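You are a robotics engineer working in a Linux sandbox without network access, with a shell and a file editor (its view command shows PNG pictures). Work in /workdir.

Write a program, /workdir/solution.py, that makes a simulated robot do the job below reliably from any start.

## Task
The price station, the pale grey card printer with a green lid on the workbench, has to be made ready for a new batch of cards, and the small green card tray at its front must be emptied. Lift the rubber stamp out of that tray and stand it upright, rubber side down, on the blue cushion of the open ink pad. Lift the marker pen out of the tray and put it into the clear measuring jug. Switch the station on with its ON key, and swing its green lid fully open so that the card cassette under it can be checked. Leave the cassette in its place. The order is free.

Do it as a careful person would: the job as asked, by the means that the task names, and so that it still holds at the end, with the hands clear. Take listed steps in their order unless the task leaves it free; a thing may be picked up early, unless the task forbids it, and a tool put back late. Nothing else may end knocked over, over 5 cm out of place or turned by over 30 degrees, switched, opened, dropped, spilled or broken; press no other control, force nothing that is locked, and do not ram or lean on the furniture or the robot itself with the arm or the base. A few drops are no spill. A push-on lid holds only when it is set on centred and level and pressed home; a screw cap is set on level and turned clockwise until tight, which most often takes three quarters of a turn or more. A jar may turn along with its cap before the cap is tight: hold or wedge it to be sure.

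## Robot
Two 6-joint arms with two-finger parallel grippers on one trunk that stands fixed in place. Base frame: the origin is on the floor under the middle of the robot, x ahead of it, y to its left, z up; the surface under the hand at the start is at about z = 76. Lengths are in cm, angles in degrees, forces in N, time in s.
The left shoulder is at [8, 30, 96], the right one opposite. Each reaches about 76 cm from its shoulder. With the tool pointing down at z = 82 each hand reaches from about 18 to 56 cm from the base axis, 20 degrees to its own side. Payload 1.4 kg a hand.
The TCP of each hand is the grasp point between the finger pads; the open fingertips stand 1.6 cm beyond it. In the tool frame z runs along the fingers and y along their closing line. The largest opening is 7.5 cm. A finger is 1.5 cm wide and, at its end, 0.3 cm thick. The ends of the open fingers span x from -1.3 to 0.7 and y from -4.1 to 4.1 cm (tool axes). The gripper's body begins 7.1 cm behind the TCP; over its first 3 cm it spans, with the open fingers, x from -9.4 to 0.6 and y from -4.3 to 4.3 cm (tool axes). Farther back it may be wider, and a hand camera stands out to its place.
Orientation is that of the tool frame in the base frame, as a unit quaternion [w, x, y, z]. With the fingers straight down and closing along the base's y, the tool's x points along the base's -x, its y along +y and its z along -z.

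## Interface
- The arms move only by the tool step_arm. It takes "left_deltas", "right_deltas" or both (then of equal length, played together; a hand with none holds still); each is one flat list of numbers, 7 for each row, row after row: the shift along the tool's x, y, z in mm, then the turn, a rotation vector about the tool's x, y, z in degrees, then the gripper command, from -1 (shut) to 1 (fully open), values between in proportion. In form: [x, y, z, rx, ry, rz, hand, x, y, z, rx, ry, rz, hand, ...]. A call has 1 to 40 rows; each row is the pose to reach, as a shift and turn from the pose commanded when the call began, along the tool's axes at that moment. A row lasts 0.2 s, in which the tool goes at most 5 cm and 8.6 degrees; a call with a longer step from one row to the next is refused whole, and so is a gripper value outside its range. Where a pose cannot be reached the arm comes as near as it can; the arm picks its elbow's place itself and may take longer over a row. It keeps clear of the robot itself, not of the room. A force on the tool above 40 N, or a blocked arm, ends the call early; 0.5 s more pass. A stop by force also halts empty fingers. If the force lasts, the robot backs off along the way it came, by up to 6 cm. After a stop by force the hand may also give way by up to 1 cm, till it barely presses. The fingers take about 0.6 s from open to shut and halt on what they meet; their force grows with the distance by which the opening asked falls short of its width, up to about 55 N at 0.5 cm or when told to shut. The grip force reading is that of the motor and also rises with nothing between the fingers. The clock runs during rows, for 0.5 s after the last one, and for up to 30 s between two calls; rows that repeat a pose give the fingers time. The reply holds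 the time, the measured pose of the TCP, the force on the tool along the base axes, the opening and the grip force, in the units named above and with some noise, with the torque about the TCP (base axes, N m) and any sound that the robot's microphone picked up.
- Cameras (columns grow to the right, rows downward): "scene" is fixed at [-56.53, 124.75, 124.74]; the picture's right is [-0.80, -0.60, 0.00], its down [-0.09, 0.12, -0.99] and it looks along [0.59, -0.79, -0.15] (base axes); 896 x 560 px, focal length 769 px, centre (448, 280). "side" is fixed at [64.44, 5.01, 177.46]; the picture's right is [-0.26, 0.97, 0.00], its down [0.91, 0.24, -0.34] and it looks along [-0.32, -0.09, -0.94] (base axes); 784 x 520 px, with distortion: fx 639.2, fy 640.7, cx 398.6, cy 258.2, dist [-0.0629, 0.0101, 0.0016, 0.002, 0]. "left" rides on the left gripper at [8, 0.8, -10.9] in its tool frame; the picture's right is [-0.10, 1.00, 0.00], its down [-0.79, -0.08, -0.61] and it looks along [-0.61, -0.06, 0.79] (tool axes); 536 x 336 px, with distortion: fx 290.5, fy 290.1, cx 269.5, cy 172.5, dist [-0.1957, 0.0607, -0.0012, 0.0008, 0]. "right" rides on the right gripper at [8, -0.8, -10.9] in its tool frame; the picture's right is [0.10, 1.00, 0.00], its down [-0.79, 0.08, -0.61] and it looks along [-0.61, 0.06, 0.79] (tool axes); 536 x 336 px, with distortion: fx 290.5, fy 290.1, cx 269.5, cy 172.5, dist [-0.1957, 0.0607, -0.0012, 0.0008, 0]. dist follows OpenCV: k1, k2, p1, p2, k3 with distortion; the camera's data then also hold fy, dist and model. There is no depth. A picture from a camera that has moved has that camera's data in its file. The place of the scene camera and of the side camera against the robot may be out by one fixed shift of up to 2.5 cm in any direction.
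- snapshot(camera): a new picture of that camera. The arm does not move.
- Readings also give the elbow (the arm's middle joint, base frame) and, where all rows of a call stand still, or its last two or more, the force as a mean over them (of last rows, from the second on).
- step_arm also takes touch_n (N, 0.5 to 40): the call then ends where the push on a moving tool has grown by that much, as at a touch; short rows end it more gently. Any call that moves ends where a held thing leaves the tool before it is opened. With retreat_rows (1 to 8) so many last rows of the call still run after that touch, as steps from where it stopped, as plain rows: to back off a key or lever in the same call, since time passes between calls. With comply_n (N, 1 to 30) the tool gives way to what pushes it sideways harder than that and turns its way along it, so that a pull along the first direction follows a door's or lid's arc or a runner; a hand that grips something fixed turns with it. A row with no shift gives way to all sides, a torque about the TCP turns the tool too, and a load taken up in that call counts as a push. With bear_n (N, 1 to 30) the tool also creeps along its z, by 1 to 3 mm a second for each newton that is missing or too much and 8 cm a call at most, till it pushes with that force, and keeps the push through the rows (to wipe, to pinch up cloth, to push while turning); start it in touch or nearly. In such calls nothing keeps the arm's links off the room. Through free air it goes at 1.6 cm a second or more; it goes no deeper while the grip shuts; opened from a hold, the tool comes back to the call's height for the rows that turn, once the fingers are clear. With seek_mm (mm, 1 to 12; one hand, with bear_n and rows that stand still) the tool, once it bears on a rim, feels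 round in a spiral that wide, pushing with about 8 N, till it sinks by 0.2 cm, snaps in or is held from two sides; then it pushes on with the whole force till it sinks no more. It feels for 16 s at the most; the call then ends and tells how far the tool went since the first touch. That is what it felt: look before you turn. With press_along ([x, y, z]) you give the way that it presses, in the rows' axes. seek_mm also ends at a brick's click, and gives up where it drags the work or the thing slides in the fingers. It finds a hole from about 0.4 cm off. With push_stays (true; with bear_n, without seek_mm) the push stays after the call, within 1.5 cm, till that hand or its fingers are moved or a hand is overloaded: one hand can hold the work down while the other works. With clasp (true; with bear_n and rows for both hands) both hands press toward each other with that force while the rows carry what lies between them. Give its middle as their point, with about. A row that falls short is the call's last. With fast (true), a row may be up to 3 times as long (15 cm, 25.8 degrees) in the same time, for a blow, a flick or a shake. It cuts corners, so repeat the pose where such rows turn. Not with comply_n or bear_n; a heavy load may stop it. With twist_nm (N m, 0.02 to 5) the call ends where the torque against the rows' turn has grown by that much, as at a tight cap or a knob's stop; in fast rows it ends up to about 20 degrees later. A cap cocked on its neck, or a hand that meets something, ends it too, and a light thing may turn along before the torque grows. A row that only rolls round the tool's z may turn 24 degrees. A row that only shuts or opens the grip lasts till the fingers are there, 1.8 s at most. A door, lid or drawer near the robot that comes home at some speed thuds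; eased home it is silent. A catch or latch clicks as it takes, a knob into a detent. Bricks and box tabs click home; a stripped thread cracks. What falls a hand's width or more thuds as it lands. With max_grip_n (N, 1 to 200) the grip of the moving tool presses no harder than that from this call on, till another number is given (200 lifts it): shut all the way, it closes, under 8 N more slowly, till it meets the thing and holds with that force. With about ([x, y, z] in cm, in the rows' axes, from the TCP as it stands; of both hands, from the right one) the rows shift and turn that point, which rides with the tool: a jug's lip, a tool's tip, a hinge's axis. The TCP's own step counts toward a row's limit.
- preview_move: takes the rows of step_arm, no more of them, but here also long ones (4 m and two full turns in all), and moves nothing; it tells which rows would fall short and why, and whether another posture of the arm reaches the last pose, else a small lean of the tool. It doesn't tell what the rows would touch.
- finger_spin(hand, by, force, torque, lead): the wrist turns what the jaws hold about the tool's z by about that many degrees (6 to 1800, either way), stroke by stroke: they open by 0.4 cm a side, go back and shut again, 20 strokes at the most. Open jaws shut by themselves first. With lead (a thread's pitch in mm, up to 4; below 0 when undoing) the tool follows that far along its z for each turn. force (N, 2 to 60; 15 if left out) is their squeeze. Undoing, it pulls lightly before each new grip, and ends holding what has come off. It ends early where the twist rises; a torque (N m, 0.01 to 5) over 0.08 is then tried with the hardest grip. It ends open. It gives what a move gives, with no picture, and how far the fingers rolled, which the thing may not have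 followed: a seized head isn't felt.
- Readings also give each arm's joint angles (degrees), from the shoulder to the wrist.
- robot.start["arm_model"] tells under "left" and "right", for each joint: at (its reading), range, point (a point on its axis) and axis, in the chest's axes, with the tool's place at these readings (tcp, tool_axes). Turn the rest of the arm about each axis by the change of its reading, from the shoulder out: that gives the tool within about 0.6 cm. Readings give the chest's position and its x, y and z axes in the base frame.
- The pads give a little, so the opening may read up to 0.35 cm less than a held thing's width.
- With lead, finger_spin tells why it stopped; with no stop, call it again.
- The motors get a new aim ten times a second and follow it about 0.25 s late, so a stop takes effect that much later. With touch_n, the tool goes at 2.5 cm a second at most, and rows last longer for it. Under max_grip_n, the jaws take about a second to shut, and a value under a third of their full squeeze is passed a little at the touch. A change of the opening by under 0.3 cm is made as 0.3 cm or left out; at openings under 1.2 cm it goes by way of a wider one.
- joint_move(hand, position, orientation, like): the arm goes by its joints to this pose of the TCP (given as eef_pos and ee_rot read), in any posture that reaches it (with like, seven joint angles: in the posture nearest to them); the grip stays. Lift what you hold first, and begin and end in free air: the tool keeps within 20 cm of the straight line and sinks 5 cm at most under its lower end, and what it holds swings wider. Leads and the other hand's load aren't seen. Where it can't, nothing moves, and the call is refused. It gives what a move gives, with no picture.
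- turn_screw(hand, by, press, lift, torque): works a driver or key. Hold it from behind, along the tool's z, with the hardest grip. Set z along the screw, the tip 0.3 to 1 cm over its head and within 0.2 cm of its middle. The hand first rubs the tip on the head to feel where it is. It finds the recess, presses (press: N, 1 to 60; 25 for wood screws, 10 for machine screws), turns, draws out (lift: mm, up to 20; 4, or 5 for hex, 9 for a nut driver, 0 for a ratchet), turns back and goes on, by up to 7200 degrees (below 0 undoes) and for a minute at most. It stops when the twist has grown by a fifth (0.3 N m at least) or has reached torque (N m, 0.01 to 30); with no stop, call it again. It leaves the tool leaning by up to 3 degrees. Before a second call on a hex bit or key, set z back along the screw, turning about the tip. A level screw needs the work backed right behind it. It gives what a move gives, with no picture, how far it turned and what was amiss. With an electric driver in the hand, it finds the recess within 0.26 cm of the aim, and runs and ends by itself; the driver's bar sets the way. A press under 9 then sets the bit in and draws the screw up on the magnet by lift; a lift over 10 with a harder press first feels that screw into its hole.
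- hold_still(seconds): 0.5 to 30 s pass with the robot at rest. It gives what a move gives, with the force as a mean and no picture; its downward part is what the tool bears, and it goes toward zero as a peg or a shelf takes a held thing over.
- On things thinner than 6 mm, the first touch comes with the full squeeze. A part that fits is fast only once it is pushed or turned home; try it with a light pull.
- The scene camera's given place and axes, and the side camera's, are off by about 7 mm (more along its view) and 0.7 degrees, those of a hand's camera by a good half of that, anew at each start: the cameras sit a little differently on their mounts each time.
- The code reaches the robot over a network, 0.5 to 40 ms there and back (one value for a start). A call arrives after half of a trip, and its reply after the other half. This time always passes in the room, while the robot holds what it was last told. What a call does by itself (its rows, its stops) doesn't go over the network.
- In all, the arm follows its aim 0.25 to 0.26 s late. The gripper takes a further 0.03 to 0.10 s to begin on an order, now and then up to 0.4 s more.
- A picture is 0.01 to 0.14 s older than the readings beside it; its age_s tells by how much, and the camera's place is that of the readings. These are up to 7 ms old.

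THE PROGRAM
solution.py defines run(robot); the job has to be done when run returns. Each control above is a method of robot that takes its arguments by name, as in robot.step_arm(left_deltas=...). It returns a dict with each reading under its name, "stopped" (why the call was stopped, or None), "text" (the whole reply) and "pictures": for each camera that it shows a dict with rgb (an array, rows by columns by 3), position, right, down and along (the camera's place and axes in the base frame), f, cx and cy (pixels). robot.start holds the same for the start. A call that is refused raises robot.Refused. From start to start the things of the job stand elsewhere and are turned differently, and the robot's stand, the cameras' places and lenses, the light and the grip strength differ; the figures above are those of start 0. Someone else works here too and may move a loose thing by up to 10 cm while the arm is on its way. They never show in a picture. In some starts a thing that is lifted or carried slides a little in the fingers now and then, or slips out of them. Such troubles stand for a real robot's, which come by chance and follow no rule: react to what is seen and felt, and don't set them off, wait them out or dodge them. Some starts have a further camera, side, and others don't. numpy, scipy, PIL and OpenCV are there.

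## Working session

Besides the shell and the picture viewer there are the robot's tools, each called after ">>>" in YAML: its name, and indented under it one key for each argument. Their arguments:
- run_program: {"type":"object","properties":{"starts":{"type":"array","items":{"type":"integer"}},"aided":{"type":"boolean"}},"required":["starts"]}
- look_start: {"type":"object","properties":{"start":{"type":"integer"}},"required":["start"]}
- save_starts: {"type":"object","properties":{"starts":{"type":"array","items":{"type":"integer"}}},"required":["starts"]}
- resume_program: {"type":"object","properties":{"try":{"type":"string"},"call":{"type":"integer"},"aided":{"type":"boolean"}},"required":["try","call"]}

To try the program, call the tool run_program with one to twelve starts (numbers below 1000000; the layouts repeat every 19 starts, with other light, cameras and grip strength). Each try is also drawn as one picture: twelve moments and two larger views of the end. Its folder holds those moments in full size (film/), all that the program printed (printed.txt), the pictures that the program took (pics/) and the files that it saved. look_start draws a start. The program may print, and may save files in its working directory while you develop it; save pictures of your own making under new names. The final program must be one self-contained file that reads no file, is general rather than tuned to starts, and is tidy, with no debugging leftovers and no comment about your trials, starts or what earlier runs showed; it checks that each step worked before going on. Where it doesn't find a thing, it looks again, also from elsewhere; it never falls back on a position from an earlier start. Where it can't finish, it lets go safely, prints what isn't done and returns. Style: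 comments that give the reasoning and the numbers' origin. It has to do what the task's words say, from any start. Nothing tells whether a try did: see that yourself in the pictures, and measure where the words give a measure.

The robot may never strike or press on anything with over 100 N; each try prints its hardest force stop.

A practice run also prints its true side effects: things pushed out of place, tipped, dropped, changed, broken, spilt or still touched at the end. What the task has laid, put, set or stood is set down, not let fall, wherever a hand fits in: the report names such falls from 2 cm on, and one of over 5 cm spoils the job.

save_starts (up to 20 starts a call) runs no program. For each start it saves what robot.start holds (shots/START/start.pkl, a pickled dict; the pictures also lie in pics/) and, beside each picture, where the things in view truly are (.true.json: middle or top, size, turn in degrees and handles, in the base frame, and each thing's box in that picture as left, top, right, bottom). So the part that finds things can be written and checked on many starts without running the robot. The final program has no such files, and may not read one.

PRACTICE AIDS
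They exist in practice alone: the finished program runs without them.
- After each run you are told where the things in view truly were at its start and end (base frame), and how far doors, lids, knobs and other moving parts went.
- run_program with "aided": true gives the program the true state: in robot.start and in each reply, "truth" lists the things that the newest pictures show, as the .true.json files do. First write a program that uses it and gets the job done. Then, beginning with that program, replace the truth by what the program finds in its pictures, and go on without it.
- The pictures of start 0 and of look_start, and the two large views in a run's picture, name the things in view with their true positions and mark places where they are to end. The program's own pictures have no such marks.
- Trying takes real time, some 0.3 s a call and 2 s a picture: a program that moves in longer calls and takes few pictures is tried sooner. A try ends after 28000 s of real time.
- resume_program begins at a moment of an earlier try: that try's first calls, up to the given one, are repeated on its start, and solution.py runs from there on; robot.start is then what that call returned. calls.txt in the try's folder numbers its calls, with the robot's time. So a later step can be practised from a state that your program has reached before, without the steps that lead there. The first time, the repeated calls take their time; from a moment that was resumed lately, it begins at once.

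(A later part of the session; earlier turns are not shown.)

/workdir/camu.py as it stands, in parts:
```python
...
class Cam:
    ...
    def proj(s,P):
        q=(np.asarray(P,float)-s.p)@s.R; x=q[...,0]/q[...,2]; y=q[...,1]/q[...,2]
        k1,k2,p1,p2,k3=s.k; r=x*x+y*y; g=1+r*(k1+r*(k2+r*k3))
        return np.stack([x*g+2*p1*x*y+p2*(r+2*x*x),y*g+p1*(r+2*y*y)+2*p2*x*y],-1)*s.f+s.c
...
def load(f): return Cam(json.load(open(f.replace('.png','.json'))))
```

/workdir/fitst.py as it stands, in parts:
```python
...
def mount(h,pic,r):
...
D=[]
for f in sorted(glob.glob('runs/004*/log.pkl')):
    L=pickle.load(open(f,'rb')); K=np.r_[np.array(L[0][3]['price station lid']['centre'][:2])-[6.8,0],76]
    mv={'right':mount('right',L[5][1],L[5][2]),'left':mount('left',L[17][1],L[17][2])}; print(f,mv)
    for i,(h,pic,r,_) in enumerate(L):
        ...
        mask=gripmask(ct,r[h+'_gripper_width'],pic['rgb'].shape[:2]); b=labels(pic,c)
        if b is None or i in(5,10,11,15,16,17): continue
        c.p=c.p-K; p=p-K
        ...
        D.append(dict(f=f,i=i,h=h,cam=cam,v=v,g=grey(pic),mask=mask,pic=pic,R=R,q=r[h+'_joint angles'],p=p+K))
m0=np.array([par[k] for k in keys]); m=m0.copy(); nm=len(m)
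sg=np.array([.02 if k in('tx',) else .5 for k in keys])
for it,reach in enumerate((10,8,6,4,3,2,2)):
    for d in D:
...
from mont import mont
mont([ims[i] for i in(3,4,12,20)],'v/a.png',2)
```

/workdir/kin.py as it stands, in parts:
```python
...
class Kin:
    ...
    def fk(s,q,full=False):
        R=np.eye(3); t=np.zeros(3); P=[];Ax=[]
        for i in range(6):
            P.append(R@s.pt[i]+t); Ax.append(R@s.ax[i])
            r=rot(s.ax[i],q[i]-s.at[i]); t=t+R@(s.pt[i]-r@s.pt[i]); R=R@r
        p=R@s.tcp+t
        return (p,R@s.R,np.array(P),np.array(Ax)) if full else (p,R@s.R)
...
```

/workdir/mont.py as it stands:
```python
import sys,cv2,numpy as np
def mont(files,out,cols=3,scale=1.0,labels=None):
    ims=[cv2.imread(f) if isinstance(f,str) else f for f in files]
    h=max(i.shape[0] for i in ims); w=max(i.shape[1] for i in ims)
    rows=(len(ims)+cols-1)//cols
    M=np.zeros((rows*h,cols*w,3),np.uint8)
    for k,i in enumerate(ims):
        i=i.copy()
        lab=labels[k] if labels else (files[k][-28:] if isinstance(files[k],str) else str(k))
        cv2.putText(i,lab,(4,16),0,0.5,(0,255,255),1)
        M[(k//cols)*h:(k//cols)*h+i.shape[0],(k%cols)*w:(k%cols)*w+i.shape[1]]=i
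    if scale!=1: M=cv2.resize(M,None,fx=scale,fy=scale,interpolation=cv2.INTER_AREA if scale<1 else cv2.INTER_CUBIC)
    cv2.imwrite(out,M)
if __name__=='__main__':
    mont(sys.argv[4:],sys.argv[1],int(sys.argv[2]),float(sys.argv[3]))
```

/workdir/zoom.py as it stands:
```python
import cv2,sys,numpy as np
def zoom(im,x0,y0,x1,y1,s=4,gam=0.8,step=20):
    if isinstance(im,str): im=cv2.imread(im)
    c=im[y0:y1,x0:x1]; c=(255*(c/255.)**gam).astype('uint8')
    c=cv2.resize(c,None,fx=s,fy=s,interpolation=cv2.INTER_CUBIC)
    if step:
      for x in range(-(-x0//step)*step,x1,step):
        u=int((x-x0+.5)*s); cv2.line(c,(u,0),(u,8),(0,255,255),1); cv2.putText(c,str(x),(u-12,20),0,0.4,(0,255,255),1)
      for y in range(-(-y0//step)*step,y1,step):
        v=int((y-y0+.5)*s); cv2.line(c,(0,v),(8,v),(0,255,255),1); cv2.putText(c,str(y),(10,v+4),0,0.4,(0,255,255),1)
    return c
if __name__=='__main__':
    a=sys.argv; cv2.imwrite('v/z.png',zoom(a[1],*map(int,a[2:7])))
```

>>> run_program:
  starts: [11,4,7]
  aided: true

```text
start 11: the program ran to its end; ended at 56 s after 50 calls; force stops 0; side effects: none; picture: runs/005_start11/film.png
truly, at the start (base frame, cm): rubber stamp middle [44.0, -19.5, 82.3], turned 0.0 degrees; pad top [29.2, 5.5, 77.4], turned 150.0 degrees; marker pen middle [41.0, -13.8, 79.3], turned 0.0 degrees; measuring jug middle [51.5, 5.2, 83.2], turned -112.0 degrees; price station power key middle [50.2, -11.0, 88.6], slid to -0.0 (shut 0.0, open 0.2); price station lid middle [57.0, -17.0, 89.7], turned to -0.0 degrees (shut 0.0, open 92.0); price station print key middle [50.2, -23.0, 88.6], slid to -0.0 (shut 0.0, open 0.2); sponge middle [47.0, 38.0, 77.6]; card cassette middle [58.0, -17.0, 87.5], turned -90.0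 degrees; price station middle [54.3, -16.9, 85.2], turned -90.0 degrees; returns card middle [50.0, 50.0, 76.0], turned -5.0 degrees; ink pad middle [27.4, 2.4, 76.8], turned 150.0 degrees; price station plug middle [72.8, -32.5, 84.8], turned -90.0 degrees; price station cord middle [70.7, -28.1, 77.5]; kitchen scale middle [54.0, 66.0, 76.9], turned -90.0 degrees; cleaning cloth middle [73.9, 10.6, 76.1], its own corners [[61.4, 23.7, 76.1], [60.5, 0.0, 76.3], [84.8, -1.4, 76.1], [85.7, 22.3, 76.2]], 100% lying open
truly, at the end (base frame, cm): rubber stamp middle [44.0, -19.5, 82.3], turned 0.0 degrees; pad top [29.2, 5.5, 77.4], turned 150.0 degrees; marker pen middle [41.0, -13.8, 79.3], turned 0.0 degrees; measuring jug middle [51.5, 5.2, 83.2], turned -112.0 degrees; price station power key middle [50.2, -11.0, 88.6], slid to -0.0 (shut 0.0, open 0.2); price station lid middle [57.0, -17.0, 89.7], turned to -0.0 degrees (shut 0.0, open 92.0); price station print key middle [50.2, -23.0, 88.6], slid to -0.0 (shut 0.0, open 0.2); ink pad middle [27.4, 2.4, 76.8], turned 150.0 degrees; card cassette middle [58.0, -17.0, 87.5], turned -90.0 degrees; price station middle [54.3, -16.9, 85.2], turned -90.0 degrees
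truly, parts that move: price station power key slides from 0 (shut) to 2 (open) mm: -0 at the start, -0 to -0 on the way, -0 at the end; price station lid turns from 0 (shut) to 92 (open) degrees: -0 at the start, -0 to -0 on the way, -0 at the end; price station print key slides from 0 (shut) to 2 (open) mm: -0 at the start, -0 to -0 on the way, -0 at the end; kitchen scale tare button slides from 0 (shut) to 2 (open) mm: -0 at the start, -0 to -0 on the way, -0 at the end

start 4: the program ran to its end; ended at 58 s after 50 calls; force stops 0; side effects: none; picture: runs/005_start4/film.png
truly, at the start (base frame, cm): rubber stamp middle [49.0, -9.5, 82.3], turned 0.0 degrees; pad top [30.9, 34.2, 77.4], turned 169.0 degrees; marker pen middle [46.0, -3.8, 79.3], turned 0.0 degrees; measuring jug middle [53.7, 30.3, 83.2], turned -4.0 degrees; price station power key middle [55.2, -1.0, 88.6], slid to -0.0 (shut 0.0, open 0.2); price station lid middle [62.0, -7.0, 89.7], turned to -0.0 degrees (shut 0.0, open 92.0); ink pad middle [30.2, 30.6, 76.8], turned 169.0 degrees; price station print key middle [55.2, -13.0, 88.6], slid to -0.0 (shut 0.0, open 0.2); sponge middle [52.0, 48.0, 77.6]; price station middle [59.3, -6.9, 85.2], turned -90.0 degrees; returns card middle [55.0, 60.0, 76.0], turned -5.0 degrees; price station plug middle [77.8, -22.5, 84.8], turned -90.0 degrees; price station cord middle [75.7, -18.1, 77.5]; cleaning cloth middle [78.9, 20.6, 76.1], its own corners [[66.4, 33.7, 76.1], [65.5, 10.0, 76.3], [89.8, 8.6, 76.1], [90.7, 32.3, 76.2]], 100% lying open
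truly, at the end (base frame, cm): rubber stamp middle [49.0, -9.5, 82.3], turned 0.0 degrees; pad top [30.9, 34.2, 77.4], turned 169.0 degrees; marker pen middle [46.0, -3.8, 79.3], turned 0.0 degrees; measuring jug middle [53.7, 30.3, 83.2], turned -4.0 degrees; price station power key middle [55.2, -1.0, 88.6], slid to -0.0 (shut 0.0, open 0.2); price station lid middle [62.0, -7.0, 89.7], turned to -0.0 degrees (shut 0.0, open 92.0); ink pad middle [30.2, 30.6, 76.8], turned 169.0 degrees; price station print key middle [55.2, -13.0, 88.6], slid to -0.0 (shut 0.0, open 0.2); price station middle [59.3, -6.9, 85.2], turned -90.0 degrees
truly, parts that move: price station power key slides from 0 (shut) to 2 (open) mm: -0 at the start, -0 to -0 on the way, -0 at the end; price station lid turns from 0 (shut) to 92 (open) degrees: -0 at the start, -0 to -0 on the way, -0 at the end; price station print key slides from 0 (shut) to 2 (open) mm: -0 at the start, -0 to -0 on the way, -0 at the end

start 7: the program ran to its end; ended at 56 s after 50 calls; force stops 0; side effects: none; picture: runs/005_start7/film.png
truly, at the start (base frame, cm): rubber stamp middle [49.0, -14.5, 82.3], turned 0.0 degrees; pad top [33.0, 22.8, 77.4], turned 31.0 degrees; marker pen middle [46.0, -8.8, 79.3], turned 0.0 degrees; measuring jug middle [51.8, 30.5, 83.2], turned 6.0 degrees; price station power key middle [55.2, -6.0, 88.6], slid to -0.0 (shut 0.0, open 0.2); price station lid middle [62.0, -12.0, 89.7], turned to -0.0 degrees (shut 0.0, open 92.0); ink pad middle [31.1, 25.9, 76.8], turned 31.0 degrees; price station print key middle [55.2, -18.0, 88.6], slid to -0.0 (shut 0.0, open 0.2); sponge middle [52.0, 43.0, 77.6]; price station middle [59.3, -11.9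, 85.2], turned -90.0 degrees; returns card middle [55.0, 55.0, 76.0], turned -5.0 degrees; price station plug middle [77.8, -27.5, 84.8], turned -90.0 degrees; price station cord middle [75.7, -23.1, 77.5]; kitchen scale tare button middle [50.4, 65.5, 77.9], slid to -0.0 (shut 0.0, open 0.2); cleaning cloth middle [78.9, 15.6, 76.1], its own corners [[66.4, 28.7, 76.1], [65.5, 5.0, 76.3], [89.8, 3.6, 76.1], [90.7, 27.3, 76.2]], 100% lying open
truly, at the end (base frame, cm): rubber stamp middle [49.0, -14.5, 82.3], turned 0.0 degrees; pad top [33.0, 22.8, 77.4], turned 31.0 degrees; marker pen middle [46.0, -8.8, 79.3], turned 0.0 degrees; measuring jug middle [51.8, 30.5, 83.2], turned 6.0 degrees; price station power key middle [55.2, -6.0, 88.6], slid to -0.0 (shut 0.0, open 0.2); price station lid middle [62.0, -12.0, 89.7], turned to -0.0 degrees (shut 0.0, open 92.0); ink pad middle [31.1, 25.9, 76.8], turned 31.0 degrees; price station print key middle [55.2, -18.0, 88.6], slid to -0.0 (shut 0.0, open 0.2); price station middle [59.3, -11.9, 85.2], turned -90.0 degrees; sponge middle [52.0, 43.0, 77.6]
truly, parts that move: price station power key slides from 0 (shut) to 2 (open) mm: -0 at the start, -0 to -0 on the way, -0 at the end; price station lid turns from 0 (shut) to 92 (open) degrees: -0 at the start, -0 to -0 on the way, -0 at the end; price station print key slides from 0 (shut) to 2 (open) mm: -0 at the start, -0 to -0 on the way, -0 at the end; kitchen scale tare button slides from 0 (shut) to 2 (open) mm: -0 at the start, -0 to -0 on the way, -0 at the end
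```

```bash
cd /workdir; python3 - <<'E'
s=open('fitst.py').read()
s=s.replace("runs/004*/log.pkl","runs/005*/log.pkl").replace("mount('right',L[5][1],L[5][2]),'left':mount('left',L[17][1],L[17][2])","mount('right',L[10][1],L[10][2])*.5+.5*mount('right',L[11][1],L[11][2]),'left':mount('left',L[14][1],L[14][2])").replace("i in(5,10,11,15,16,17)","i in(13,14)")
s=s.replace("for i in(3,4,12,20)","for i in(4,5,7,16)")
s=s.replace("m0=np.array","par.update({'lx0': -1.72, 'lx1': 1.25, 'ly0': 0.12, 'ly1': 4.29, 'lz': 12.64, 'kr': 1.32, 'kz': 12.65, 'dx0': 2.82, 'dx1': 11.52, 'dy': 6.9, 'dz0': 13.5, 'dz1': 13.9, 'sx': 12.5, 'sy': 7.14, 'sz0': 14.33, 'sz1': 18.07})\nm0=np.array").replace("(10,8,6,4,3,2,2)","(12,10,8,8,6,4,3,2,2)").replace("it<2","it<4")
s+='''
pickle.dump([dict(f=d['f'],h=d['h'],v=d['v'],R=d['R'],q=d['q'],p=d['p'],n=len(d['T'][0])) for d in D],open('dev/errs.pkl','wb'))
'''
open('fitst2.py','w').write(s)
E
python3 fitst2.py | cut -c1-420 | grep -v start7/.[0-9]
```

```text
runs/005_start11/log.pkl {'right': array([0.1 , 0.27, 0.17]), 'left': array([ 0.57,  0.32, -0.83])}
runs/005_start4/log.pkl {'right': array([ 0.35,  0.23, -0.2 ]), 'left': array([-0.22,  0.13,  0.24])}
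runs/005_start7/log.pkl {'right': array([-0.32,  0.17,  0.52]), 'left': array([ 0.07, -0.18,  0.57])}
12 0.30620962911012933
10 0.29135286808012295
8 0.2885720431804579
8 0.21069569920461934
6 0.19951267539327747
4 0.16677619320026899
3 0.14597441958104712
2 0.1328047681180009
2 0.12690945809451698
{'lx0': -1.71, 'lx1': 1.24, 'ly0': 0.13, 'ly1': 4.27, 'lz': 12.64, 'kr': 1.32, 'kz': 12.64, 'dx0': 2.81, 'dx1': 11.53, 'dy': 6.88, 'dz0': 13.5, 'dz1': 13.87, 'sx': 12.53, 'sy': 7.12, 'sz0': 14.3, 'sz1': 18.01, 'tx': -9.54, 'ty': 6.13, 'tz0': 2.08, 'tz1': 3.07, 'hx0': 1.36, 'hx1': 3.3, 'hy': 2.14, 'hz0': 14.09, 'hz1': 14.6, 'px': -2.46, 'py': 8.62, 'pz': 2.0}
_start11 0 right [-0.12  0.48  0.56  3.44 -4.01 -2.79] tool [-2.3  -4.04  3.76] [24.  5. 95. 62. 98. 23.] 350
_start11 1 right [-0.24  0.65  0.63  3.17 -4.18 -2.71] tool [-1.77 -4.18  3.77] [20. 16. 82. 58. 98. 19.] 295
_start11 2 right [-0.48  0.44  1.23  4.05 -3.98 -2.18] tool [-1.38 -3.98  4.39] [ 21.  10. 105.  23. 104.  16.] 293
_start11 3 right [-0.74  0.44  1.1   4.47 -3.62 -2.  ] tool [ 2.08 -3.9   4.19] [ 23. -10. 123.  18. 100. -31.] 262
_start11 4 right [-1.13  0.16  1.16  4.57 -2.98 -1.06] tool [ 4.15 -1.52  3.38] [ 21. -19. 144.  -5.  91. -79.] 245
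_start11 5 right [-1.29  0.15  0.91  5.47 -3.63 -0.8 ] tool [ 3.62 -1.14  5.41] [ 34.   8. 139. -33. 122. -77.] 234
_start11 6 right [-0.39  0.68  0.97  4.03 -4.29 -2.05] tool [-1.76 -4.29  4.17] [ 24.   1. 106.  36. 105.  19.] 306
_start11 7 right [-0.55  0.1   1.04  4.23 -5.95 -2.4 ] tool [-4.68 -0.94  6.02] [ 37.  -8. 131.  10. 132. 102.] 245
_start11 8 right [-0.31  0.62  0.73  3.77 -4.31 -2.42] tool [-2.04 -4.31  3.98] [ 24.   4.  94.  54. 102.  21.] 304
_start11 9 right [-0.02 -0.06  0.32  0.8  -2.97 -2.72] tool [ 0.16 -3.84  1.43] [ 2.  7. 94. 69. 67. -6.] 314
_start11 10 right [-0.07  0.03  0.41  1.62 -3.34 -3.11] tool [ 1.61 -3.65  2.76] [  9.   9.  90.  69.  82. -30.] 272
_start11 11 right [ 0.13  0.01  0.4   1.89 -4.01 -2.74] tool [ 0.37 -4.41  2.75] [  7. -10. 108.  66.  86. -13.] 342
_start11 12 right [-0.13  0.42  0.54  3.37 -4.02 -2.88] tool [-2.21 -4.05  3.82] [24.  4. 95. 62. 98. 23.] 356
_start11 16 left [ 0.42  0.27 -0.12  4.41 -1.45 -4.01] tool [-1.12  2.12  5.65] [50. 20. 70. 54. 92.  4.] 290
_start4/ 0 right [ 0.14 -0.45 -0.28 -1.93  1.87  0.89] tool [ 1.52  1.88 -1.47] [ 34.  26.  67.  70. 101.  32.] 353
_start4/ 1 right [-0.02 -0.35 -0.38 -1.65  2.01  1.4 ] tool [ 0.88  2.03 -1.95] [ 30.  41.  44.  72. 102.  28.] 281
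_start4/ 2 right [ 0.08 -0.65 -0.71 -2.07  2.23  1.04] tool [ 0.76  2.22 -2.2 ] [ 31.  30.  78.  32. 111.  23.] 276
_start4/ 3 right [ 0.25 -0.49 -0.66 -2.38  1.9   1.06] tool [-1.05  2.05 -2.26] [ 34.  11. 102.  21. 109. -23.] 330
_start4/ 4 right [ 0.25 -0.14 -0.83 -2.41  1.58  1.18] tool [-2.29  0.28 -2.09] [ 35.   3. 126.  -7. 103. -72.] 294
_start4/ 6 right [-0.04 -0.42 -0.53 -2.19  2.1   1.37] tool [ 0.8   2.09 -2.47] [ 34.  22.  80.  44. 111.  27.] 306
_start4/ 7 right [ 0.2  -0.53 -0.83 -3.    2.12  0.64] tool [ 1.62 -0.66 -3.29] [ 44.  14. 106.  18. 138. 110.] 282
_start4/ 8 right [ 0.03 -0.34 -0.4  -2.09  1.97  1.28] tool [ 1.15  1.95 -2.17] [ 34.  26.  65.  63. 107.  30.] 309
_start4/ 9 right [ 0.05 -0.24 -0.2  -0.88  1.5   1.35] tool [ 0.36  2.03 -0.77] [17. 22. 76. 66. 71.  9.] 294
_start4/ 10 right [ 0.08 -0.34 -0.09 -1.07  1.84  1.07] tool [-0.62  2.11 -0.93] [ 22.  25.  68.  72.  85. -17.] 254
_start4/ 12 right [ 0.18 -0.48 -0.3  -1.89  1.9   0.91] tool [ 1.46  1.91 -1.5 ] [ 34.  26.  67.  70. 101.  32.] 359
_start4/ 16 left [-0.32 -0.33  0.23 -2.59 -1.33  1.62] tool [-0.19 -2.78 -1.82] [ 34.  13.  80.  53.  83. -10.] 306
_start4/ 17 left [-0.48 -0.49  0.3  -2.99 -1.43  1.59] tool [-0.18 -3.01 -2.09] [36. 17. 84. 34. 87. -3.] 297
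_start4/ 18 left [-0.34 -0.39  0.33 -2.5  -0.97  1.17] tool [ 1.39 -2.22 -1.29] [34. 15. 91. 32. 76. 24.] 224
_start4/ 20 left [-0.25 -0.38  0.19 -2.86 -1.61  1.83] tool [ 1.41 -2.49 -2.43] [43. 20. 71. 70. 97. 23.] 343
_start4/ 21 left [-0.89 -0.38  0.43 -3.78 -0.92  0.53] tool [-0.78 -2.84 -2.59] [ 43.   5. 107.  14. 100. -32.] 274
_start4/ 22 left [-0.53 -0.25  0.36 -2.52 -0.91  0.76] tool [-1.24 -2.18 -1.21] [ 20.  10.  92.  32.  68. -50.] 325
```

View /workdir/v/a.png

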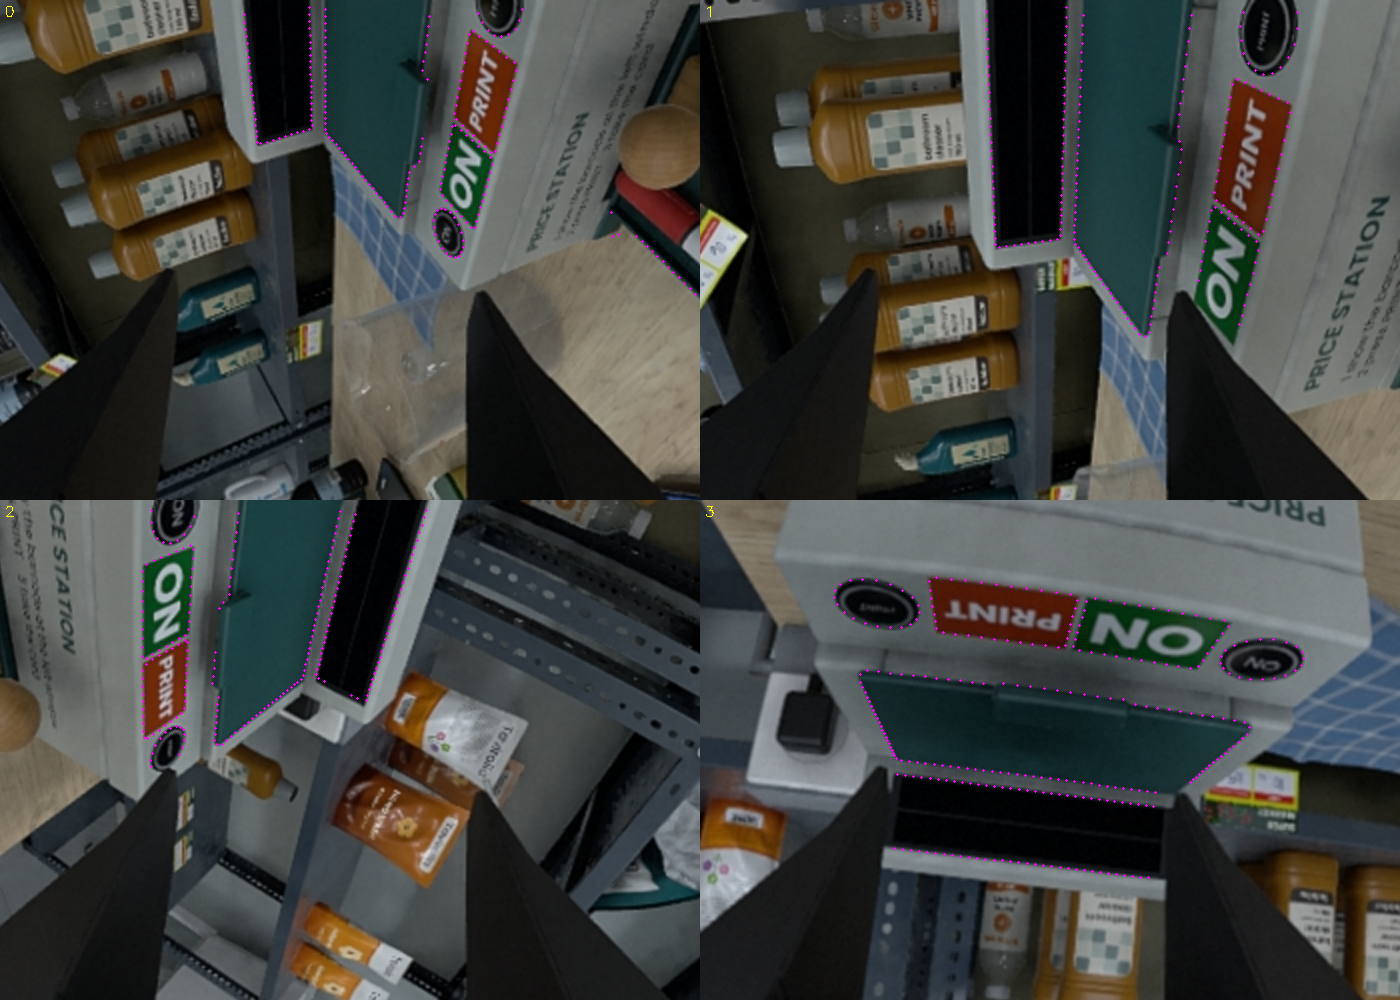

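```bash
cd /workdir; python3 - <<'E'
from kin import *
from scipy.optimize import least_squares
np.set_printoptions(precision=2,suppress=True,linewidth=170)
D=pickle.load(open('dev/errs.pkl','rb'))
for f in sorted({d['f'] for d in D}):
  s=f.split('start')[1].split('/')[0]; st=pickle.load(open(f'shots/{s}/start.pkl','rb'))
  for h in('right','left'):
    E=[d for d in D if d['f']==f and d['h']==h and d['n']>220]
    if len(E)<4: continue
    k=Kin(st,h)
    def res(x,ex=0):
        r=[]
        for d in E:
            q=np.array(d['q'])[[0,1,3,4,5,6]]; p,R=k.fk(q); p2,R2=k.fk(q+x[:6])
            r.append(np.r_[(p2-p+x[6:9]-d['v'][:3])/.1,(Rot.from_matrix(R2@R.T).as_rotvec(degrees=True)-d['v'][3:])/.3])
        return np.r_[np.ravel(r),x[:6]/5,x[6:9]/(1 if ex else .001)]
    for ex in(0,1):
        o=least_squares(res,np.zeros(9),args=(ex,)); r=o.fun[:-9].reshape(-1,6)*[.1,.1,.1,.3,.3,.3]
        print(s,h,len(E),o.x,'rms',np.sqrt((r**2).mean(0)))
    print('   fk vs reading',np.array([k.fk(np.array(d['q'])[[0,1,3,4,5,6]])[0]-d['p'] for d in E]).std(0))
E
```

```text
11 right 13 [ 0.58 -3.87  3.7  -4.15  0.25  3.54 -0.   -0.   -0.  ] rms [0.14 0.27 0.27 0.48 0.5  0.34]
11 right 13 [ 0.38 -1.    0.3  -3.71  0.07  3.44 -1.33 -0.45 -0.27] rms [0.11 0.12 0.18 0.43 0.51 0.33]
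   fk vs reading [0.02 0.02 0.03]
4 right 11 [-0.47  1.6  -1.78  2.3  -0.23 -1.77  0.    0.    0.  ] rms [0.13 0.16 0.15 0.2  0.17 0.27]
4 right 11 [-0.13  0.24  0.9   1.24 -0.09 -1.49  0.71  0.15  0.39] rms [0.08 0.09 0.06 0.11 0.12 0.26]
   fk vs reading [0.02 0.02 0.04]
4 left 6 [ 0.51 -2.47  3.62 -3.89 -0.01  2.47 -0.    0.   -0.  ] rms [0.11 0.15 0.12 0.16 0.19 0.26]
4 left 6 [ 0.91 -1.18  1.11 -2.74  0.25  2.78 -0.32  0.56 -0.44] rms [0.12 0.08 0.11 0.15 0.19 0.25]
   fk vs reading [0.02 0.03 0.03]
7 right 12 [ 0.41  1.29 -1.57  1.99  1.22 -1.85  0.    0.    0.  ] rms [0.09 0.11 0.09 0.11 0.16 0.19]
7 right 12 [ 0.49  0.51 -0.07  1.39  1.25 -1.79  0.4   0.15  0.24] rms [0.07 0.08 0.05 0.11 0.13 0.19]
   fk vs reading [0.02 0.02 0.03]
```

```bash
cd /workdir
mkdir -p src; cat > src/10_geom.py <<'E'
"""Make the price station ready: stamp onto the ink pad, pen into the jug, ON key, lid open.

Lengths are in cm, angles in degrees, forces in N.  Everything is found with the hand cameras by
fitting a thing's known outline to a picture.  The same fits calibrate the robot at the start: the
fingers show how each camera sits on its mount, and the station shows each arm's joint errors.
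"""
import itertools

import cv2
import numpy as np
from scipy.optimize import least_squares
from scipy.spatial.transform import Rotation

# --------------------------------------------------------------------------------------------------
# Geometry
# --------------------------------------------------------------------------------------------------
X, Y, Z = np.eye(3)
TABLE = 76.0  # height of the workbench, from the robot's description


def rot(axis, degrees):
    """Matrix of a turn about a unit axis."""
    x, y, z = axis
    cross = np.array([[0, -z, y], [z, 0, -x], [-y, x, 0]])
    angle = np.radians(degrees)
    return np.eye(3) + np.sin(angle) * cross + (1 - np.cos(angle)) * cross @ cross


def turn(vector):
    """Matrix of a rotation vector given in degrees."""
    return cv2.Rodrigues(np.radians(np.asarray(vector, float)))[0]


def turn_of(matrix):
    """Rotation vector, in degrees, of a matrix."""
    return Rotation.from_matrix(matrix).as_rotvec(degrees=True)


def norm(vector):
    return np.linalg.norm(vector, axis=-1)


def bearing(vector):
    """Direction of a vector seen from above."""
    return np.degrees(np.arctan2(vector[1], vector[0]))


def pointing(tilt, yaw=0.0, roll=0.0):
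    """Tool axes: fingers down, rolled, then tilted up by `tilt` toward the direction `yaw`."""
    return rot(Z, yaw) @ rot(Y, -tilt) @ rot(Z, roll) @ np.diag([-1.0, 1.0, -1.0])


class Pose:
    """A place p and axes R.  `pose @ other` chains two poses, `pose(points)` carries points."""

    def __init__(self, p=(0, 0, 0), R=np.eye(3)):
        self.p, self.R = np.array(p, float), np.array(R, float)

    @staticmethod
    def level(x, y, z, yaw):
        return Pose((x, y, z), rot(Z, yaw))

    @staticmethod
    def pinned(point, place, R):
        """The pose with axes R that brings its own `point` to `place`."""
        return Pose(place - R @ np.asarray(point, float), R)

    def __matmul__(self, other):
        return Pose(self(other.p), self.R @ other.R)

    def __call__(self, points):
        return np.asarray(points, float) @ self.R.T + self.p

    @property
    def inverse(self):
        return Pose(-self.p @ self.R, self.R.T)

    @property
    def yaw(self):
        return bearing(self.R[:, 0])

    def moved(self, shift, rotation=(0, 0, 0)):
        """Shifted, and turned about its own origin, along the outer frame's axes."""
        return Pose(self.p + shift, turn(rotation) @ self.R)

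    def gap_to(self, other):
        """Shift and rotation vector, in the outer frame, that lead to another pose."""
        return other.p - self.p, turn_of(other.R @ self.R.T)

    def toward(self, other, share):
        shift, rotation = self.gap_to(other)
        return self.moved(share * shift, share * rotation)


def box(x0, x1, y0, y1, z0, z1):
    """Corners of a box."""
    return np.array(list(itertools.product((x0, x1), (y0, y1), (z0, z1))), float)


def lathe(*profile, at=(0, 0, 0), along=Z, sides=24):
    """Points of a round body, from (distance along its axis, radius) pairs."""
    first = X if along[2] else Y
    angles = np.linspace(0, 2 * np.pi, sides, endpoint=False)[:, None]
    circle = np.cos(angles) * first + np.sin(angles) * np.cross(along, first)
    return np.vstack([at + height * along + radius * circle for height, radius in profile])


E
python3 - <<'E'
from zoom import *; from mont import mont
import json
ims=[]
for s in (3,8,18,2,11,10):
    T={t['name']:t for t in json.load(open(f'shots/{s}/pics/000_scene.true.json'))['things']}
    from camu import *
    c=load(f'shots/{s}/pics/000_scene.png'); u=c.proj(T['price station lid']['handles'][0]).astype(int); 
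    ims.append(zoom(f'shots/{s}/pics/000_scene.png',u[0]-45,u[1]-25,u[0]+45,u[1]+35,6,0.6))
mont(ims,'v/a.png',3)
E
```

```text
(no output)
```

View /workdir/v/a.png

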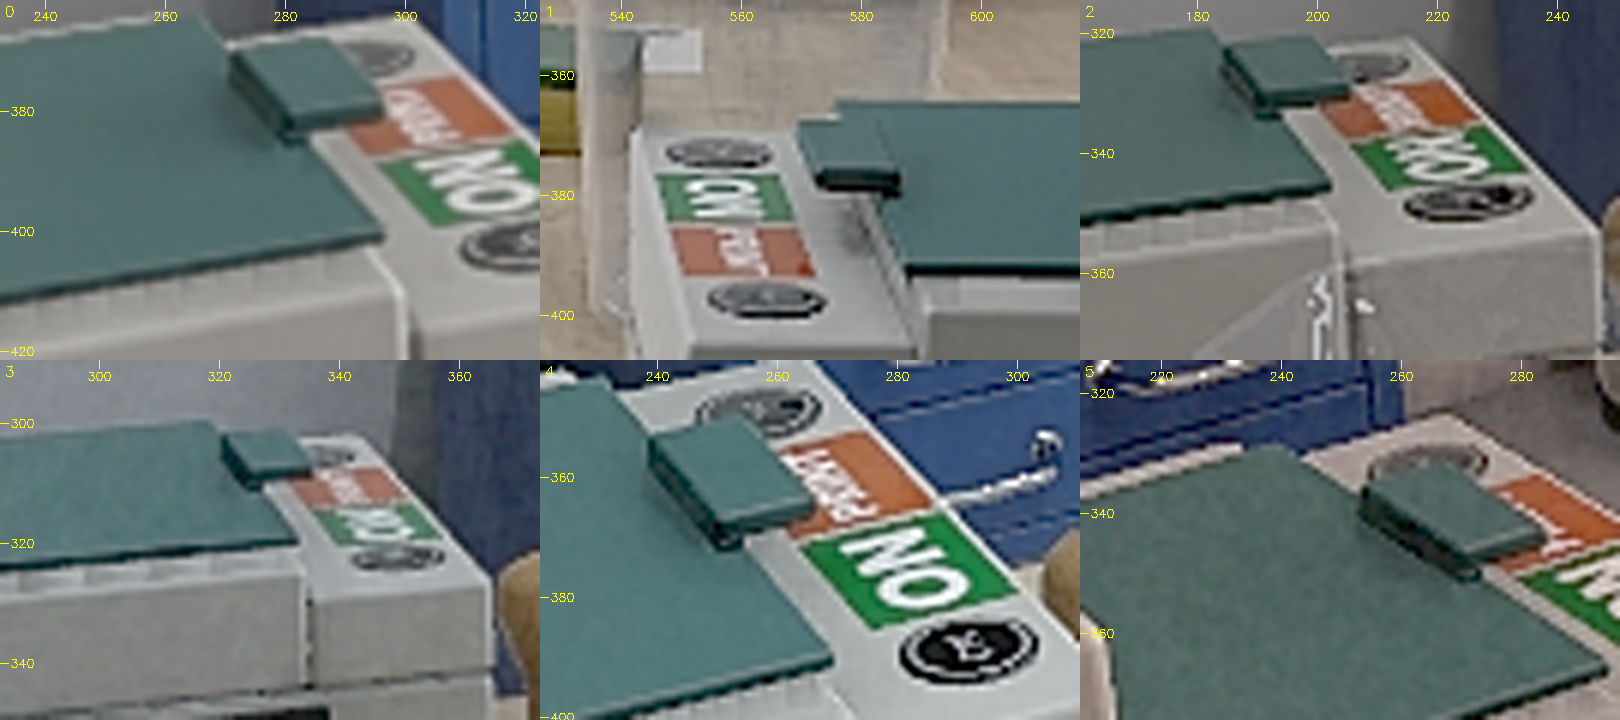

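```bash
cd /workdir && ls -la . src dev runs && cat src/10_geom.py
```

```text
.:
total 88
drwxr-xr-x  9 agent agent 4096 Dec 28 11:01 .
drwxr-xr-x 22 root  root  4096 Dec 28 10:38 ..
-rw-r--r--  1 agent agent 1145 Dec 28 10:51 camu.py
drwxr-xr-x  2 agent agent 4096 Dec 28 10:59 dev
-rw-r--r--  1 agent agent 2143 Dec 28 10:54 fitfinger.py
-rw-r--r--  1 agent agent 6567 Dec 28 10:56 fitst.py
-rw-r--r--  1 agent agent 6951 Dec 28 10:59 fitst2.py
-rw-r--r--  1 agent agent 1735 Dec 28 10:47 kin.py
-rw-r--r--  1 agent agent  802 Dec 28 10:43 mont.py
drwxr-xr-x  2 agent agent 4096 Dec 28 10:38 pics
drwxr-xr-x 10 agent agent 4096 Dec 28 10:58 runs
drwxr-xr-x 40 agent agent 4096 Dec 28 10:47 shots
-rw-r--r--  1 agent agent 3661 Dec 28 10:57 solution.py
drwxr-xr-x  2 agent agent 4096 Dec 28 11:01 src
drwxr-xr-x  3 agent agent 4096 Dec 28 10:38 start0
-rw-r--r--  1 agent agent 1166 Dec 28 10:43 summ.py
drwxr-xr-x  2 agent agent 4096 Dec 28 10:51 v
-rw-r--r--  1 agent agent 1472 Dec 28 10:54 vis0.py
-rw-r--r--  1 agent agent  697 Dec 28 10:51 zoom.py

dev:
total 36
drwxr-xr-x 2 agent agent  4096 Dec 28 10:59 .
drwxr-xr-x 9 agent agent  4096 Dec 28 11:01 ..
-rw-r--r-- 1 agent agent 14494 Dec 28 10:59 errs.pkl
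-rw-r--r-- 1 agent agent  2210 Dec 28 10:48 exp1.py
-rw-r--r-- 1 agent agent  1815 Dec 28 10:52 exp2.py
-rw-r--r-- 1 agent agent  1926 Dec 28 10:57 exp3.py

runs:
total 40
drwxr-xr-x 10 agent agent 4096 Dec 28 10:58 .
drwxr-xr-x  9 agent agent 4096 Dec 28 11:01 ..
drwxr-xr-x  4 agent agent 4096 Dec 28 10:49 003_start0
drwxr-xr-x  4 agent agent 4096 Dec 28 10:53 004_start11
drwxr-xr-x  4 agent agent 4096 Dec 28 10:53 004_start3
drwxr-xr-x  4 agent agent 4096 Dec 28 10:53 004_start4
drwxr-xr-x  4 agent agent 4096 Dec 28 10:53 004_start8
drwxr-xr-x  4 agent agent 4096 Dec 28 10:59 005_start11
drwxr-xr-x  4 agent agent 4096 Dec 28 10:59 005_start4
drwxr-xr-x  4 agent agent 4096 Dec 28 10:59 005_start7

src:
total 12
drwxr-xr-x 2 agent agent 4096 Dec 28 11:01 .
drwxr-xr-x 9 agent agent 4096 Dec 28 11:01 ..
-rw-r--r-- 1 agent agent 3702 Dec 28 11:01 10_geom.py
"""Make the price station ready: stamp onto the ink pad, pen into the jug, ON key, lid open.

Lengths are in cm, angles in degrees, forces in N.  Everything is found with the hand cameras by
fitting a thing's known outline to a picture.  The same fits calibrate the robot at the start: the
fingers show how each camera sits on its mount, and the station shows each arm's joint errors.
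"""
import itertools

import cv2
import numpy as np
from scipy.optimize import least_squares
from scipy.spatial.transform import Rotation

# --------------------------------------------------------------------------------------------------
# Geometry
# --------------------------------------------------------------------------------------------------
X, Y, Z = np.eye(3)
TABLE = 76.0  # height of the workbench, from the robot's description


def rot(axis, degrees):
    """Matrix of a turn about a unit axis."""
    x, y, z = axis
    cross = np.array([[0, -z, y], [z, 0, -x], [-y, x, 0]])
    angle = np.radians(degrees)
    return np.eye(3) + np.sin(angle) * cross + (1 - np.cos(angle)) * cross @ cross


def turn(vector):
    """Matrix of a rotation vector given in degrees."""
    return cv2.Rodrigues(np.radians(np.asarray(vector, float)))[0]


def turn_of(matrix):
    """Rotation vector, in degrees, of a matrix."""
    return Rotation.from_matrix(matrix).as_rotvec(degrees=True)


def norm(vector):
    return np.linalg.norm(vector, axis=-1)


def bearing(vector):
    """Direction of a vector seen from above."""
    return np.degrees(np.arctan2(vector[1], vector[0]))


def pointing(tilt, yaw=0.0, roll=0.0):
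    """Tool axes: fingers down, rolled, then tilted up by `tilt` toward the direction `yaw`."""
    return rot(Z, yaw) @ rot(Y, -tilt) @ rot(Z, roll) @ np.diag([-1.0, 1.0, -1.0])


class Pose:
    """A place p and axes R.  `pose @ other` chains two poses, `pose(points)` carries points."""

    def __init__(self, p=(0, 0, 0), R=np.eye(3)):
        self.p, self.R = np.array(p, float), np.array(R, float)

    @staticmethod
    def level(x, y, z, yaw):
        return Pose((x, y, z), rot(Z, yaw))

    @staticmethod
    def pinned(point, place, R):
        """The pose with axes R that brings its own `point` to `place`."""
        return Pose(place - R @ np.asarray(point, float), R)

    def __matmul__(self, other):
        return Pose(self(other.p), self.R @ other.R)

    def __call__(self, points):
        return np.asarray(points, float) @ self.R.T + self.p

    @property
    def inverse(self):
        return Pose(-self.p @ self.R, self.R.T)

    @property
    def yaw(self):
        return bearing(self.R[:, 0])

    def moved(self, shift, rotation=(0, 0, 0)):
        """Shifted, and turned about its own origin, along the outer frame's axes."""
        return Pose(self.p + shift, turn(rotation) @ self.R)

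    def gap_to(self, other):
        """Shift and rotation vector, in the outer frame, that lead to another pose."""
        return other.p - self.p, turn_of(other.R @ self.R.T)

    def toward(self, other, share):
        shift, rotation = self.gap_to(other)
        return self.moved(share * shift, share * rotation)


def box(x0, x1, y0, y1, z0, z1):
    """Corners of a box."""
    return np.array(list(itertools.product((x0, x1), (y0, y1), (z0, z1))), float)


def lathe(*profile, at=(0, 0, 0), along=Z, sides=24):
    """Points of a round body, from (distance along its axis, radius) pairs."""
    first = X if along[2] else Y
    angles = np.linspace(0, 2 * np.pi, sides, endpoint=False)[:, None]
    circle = np.cos(angles) * first + np.sin(angles) * np.cross(along, first)
    return np.vstack([at + height * along + radius * circle for height, radius in profile])
```

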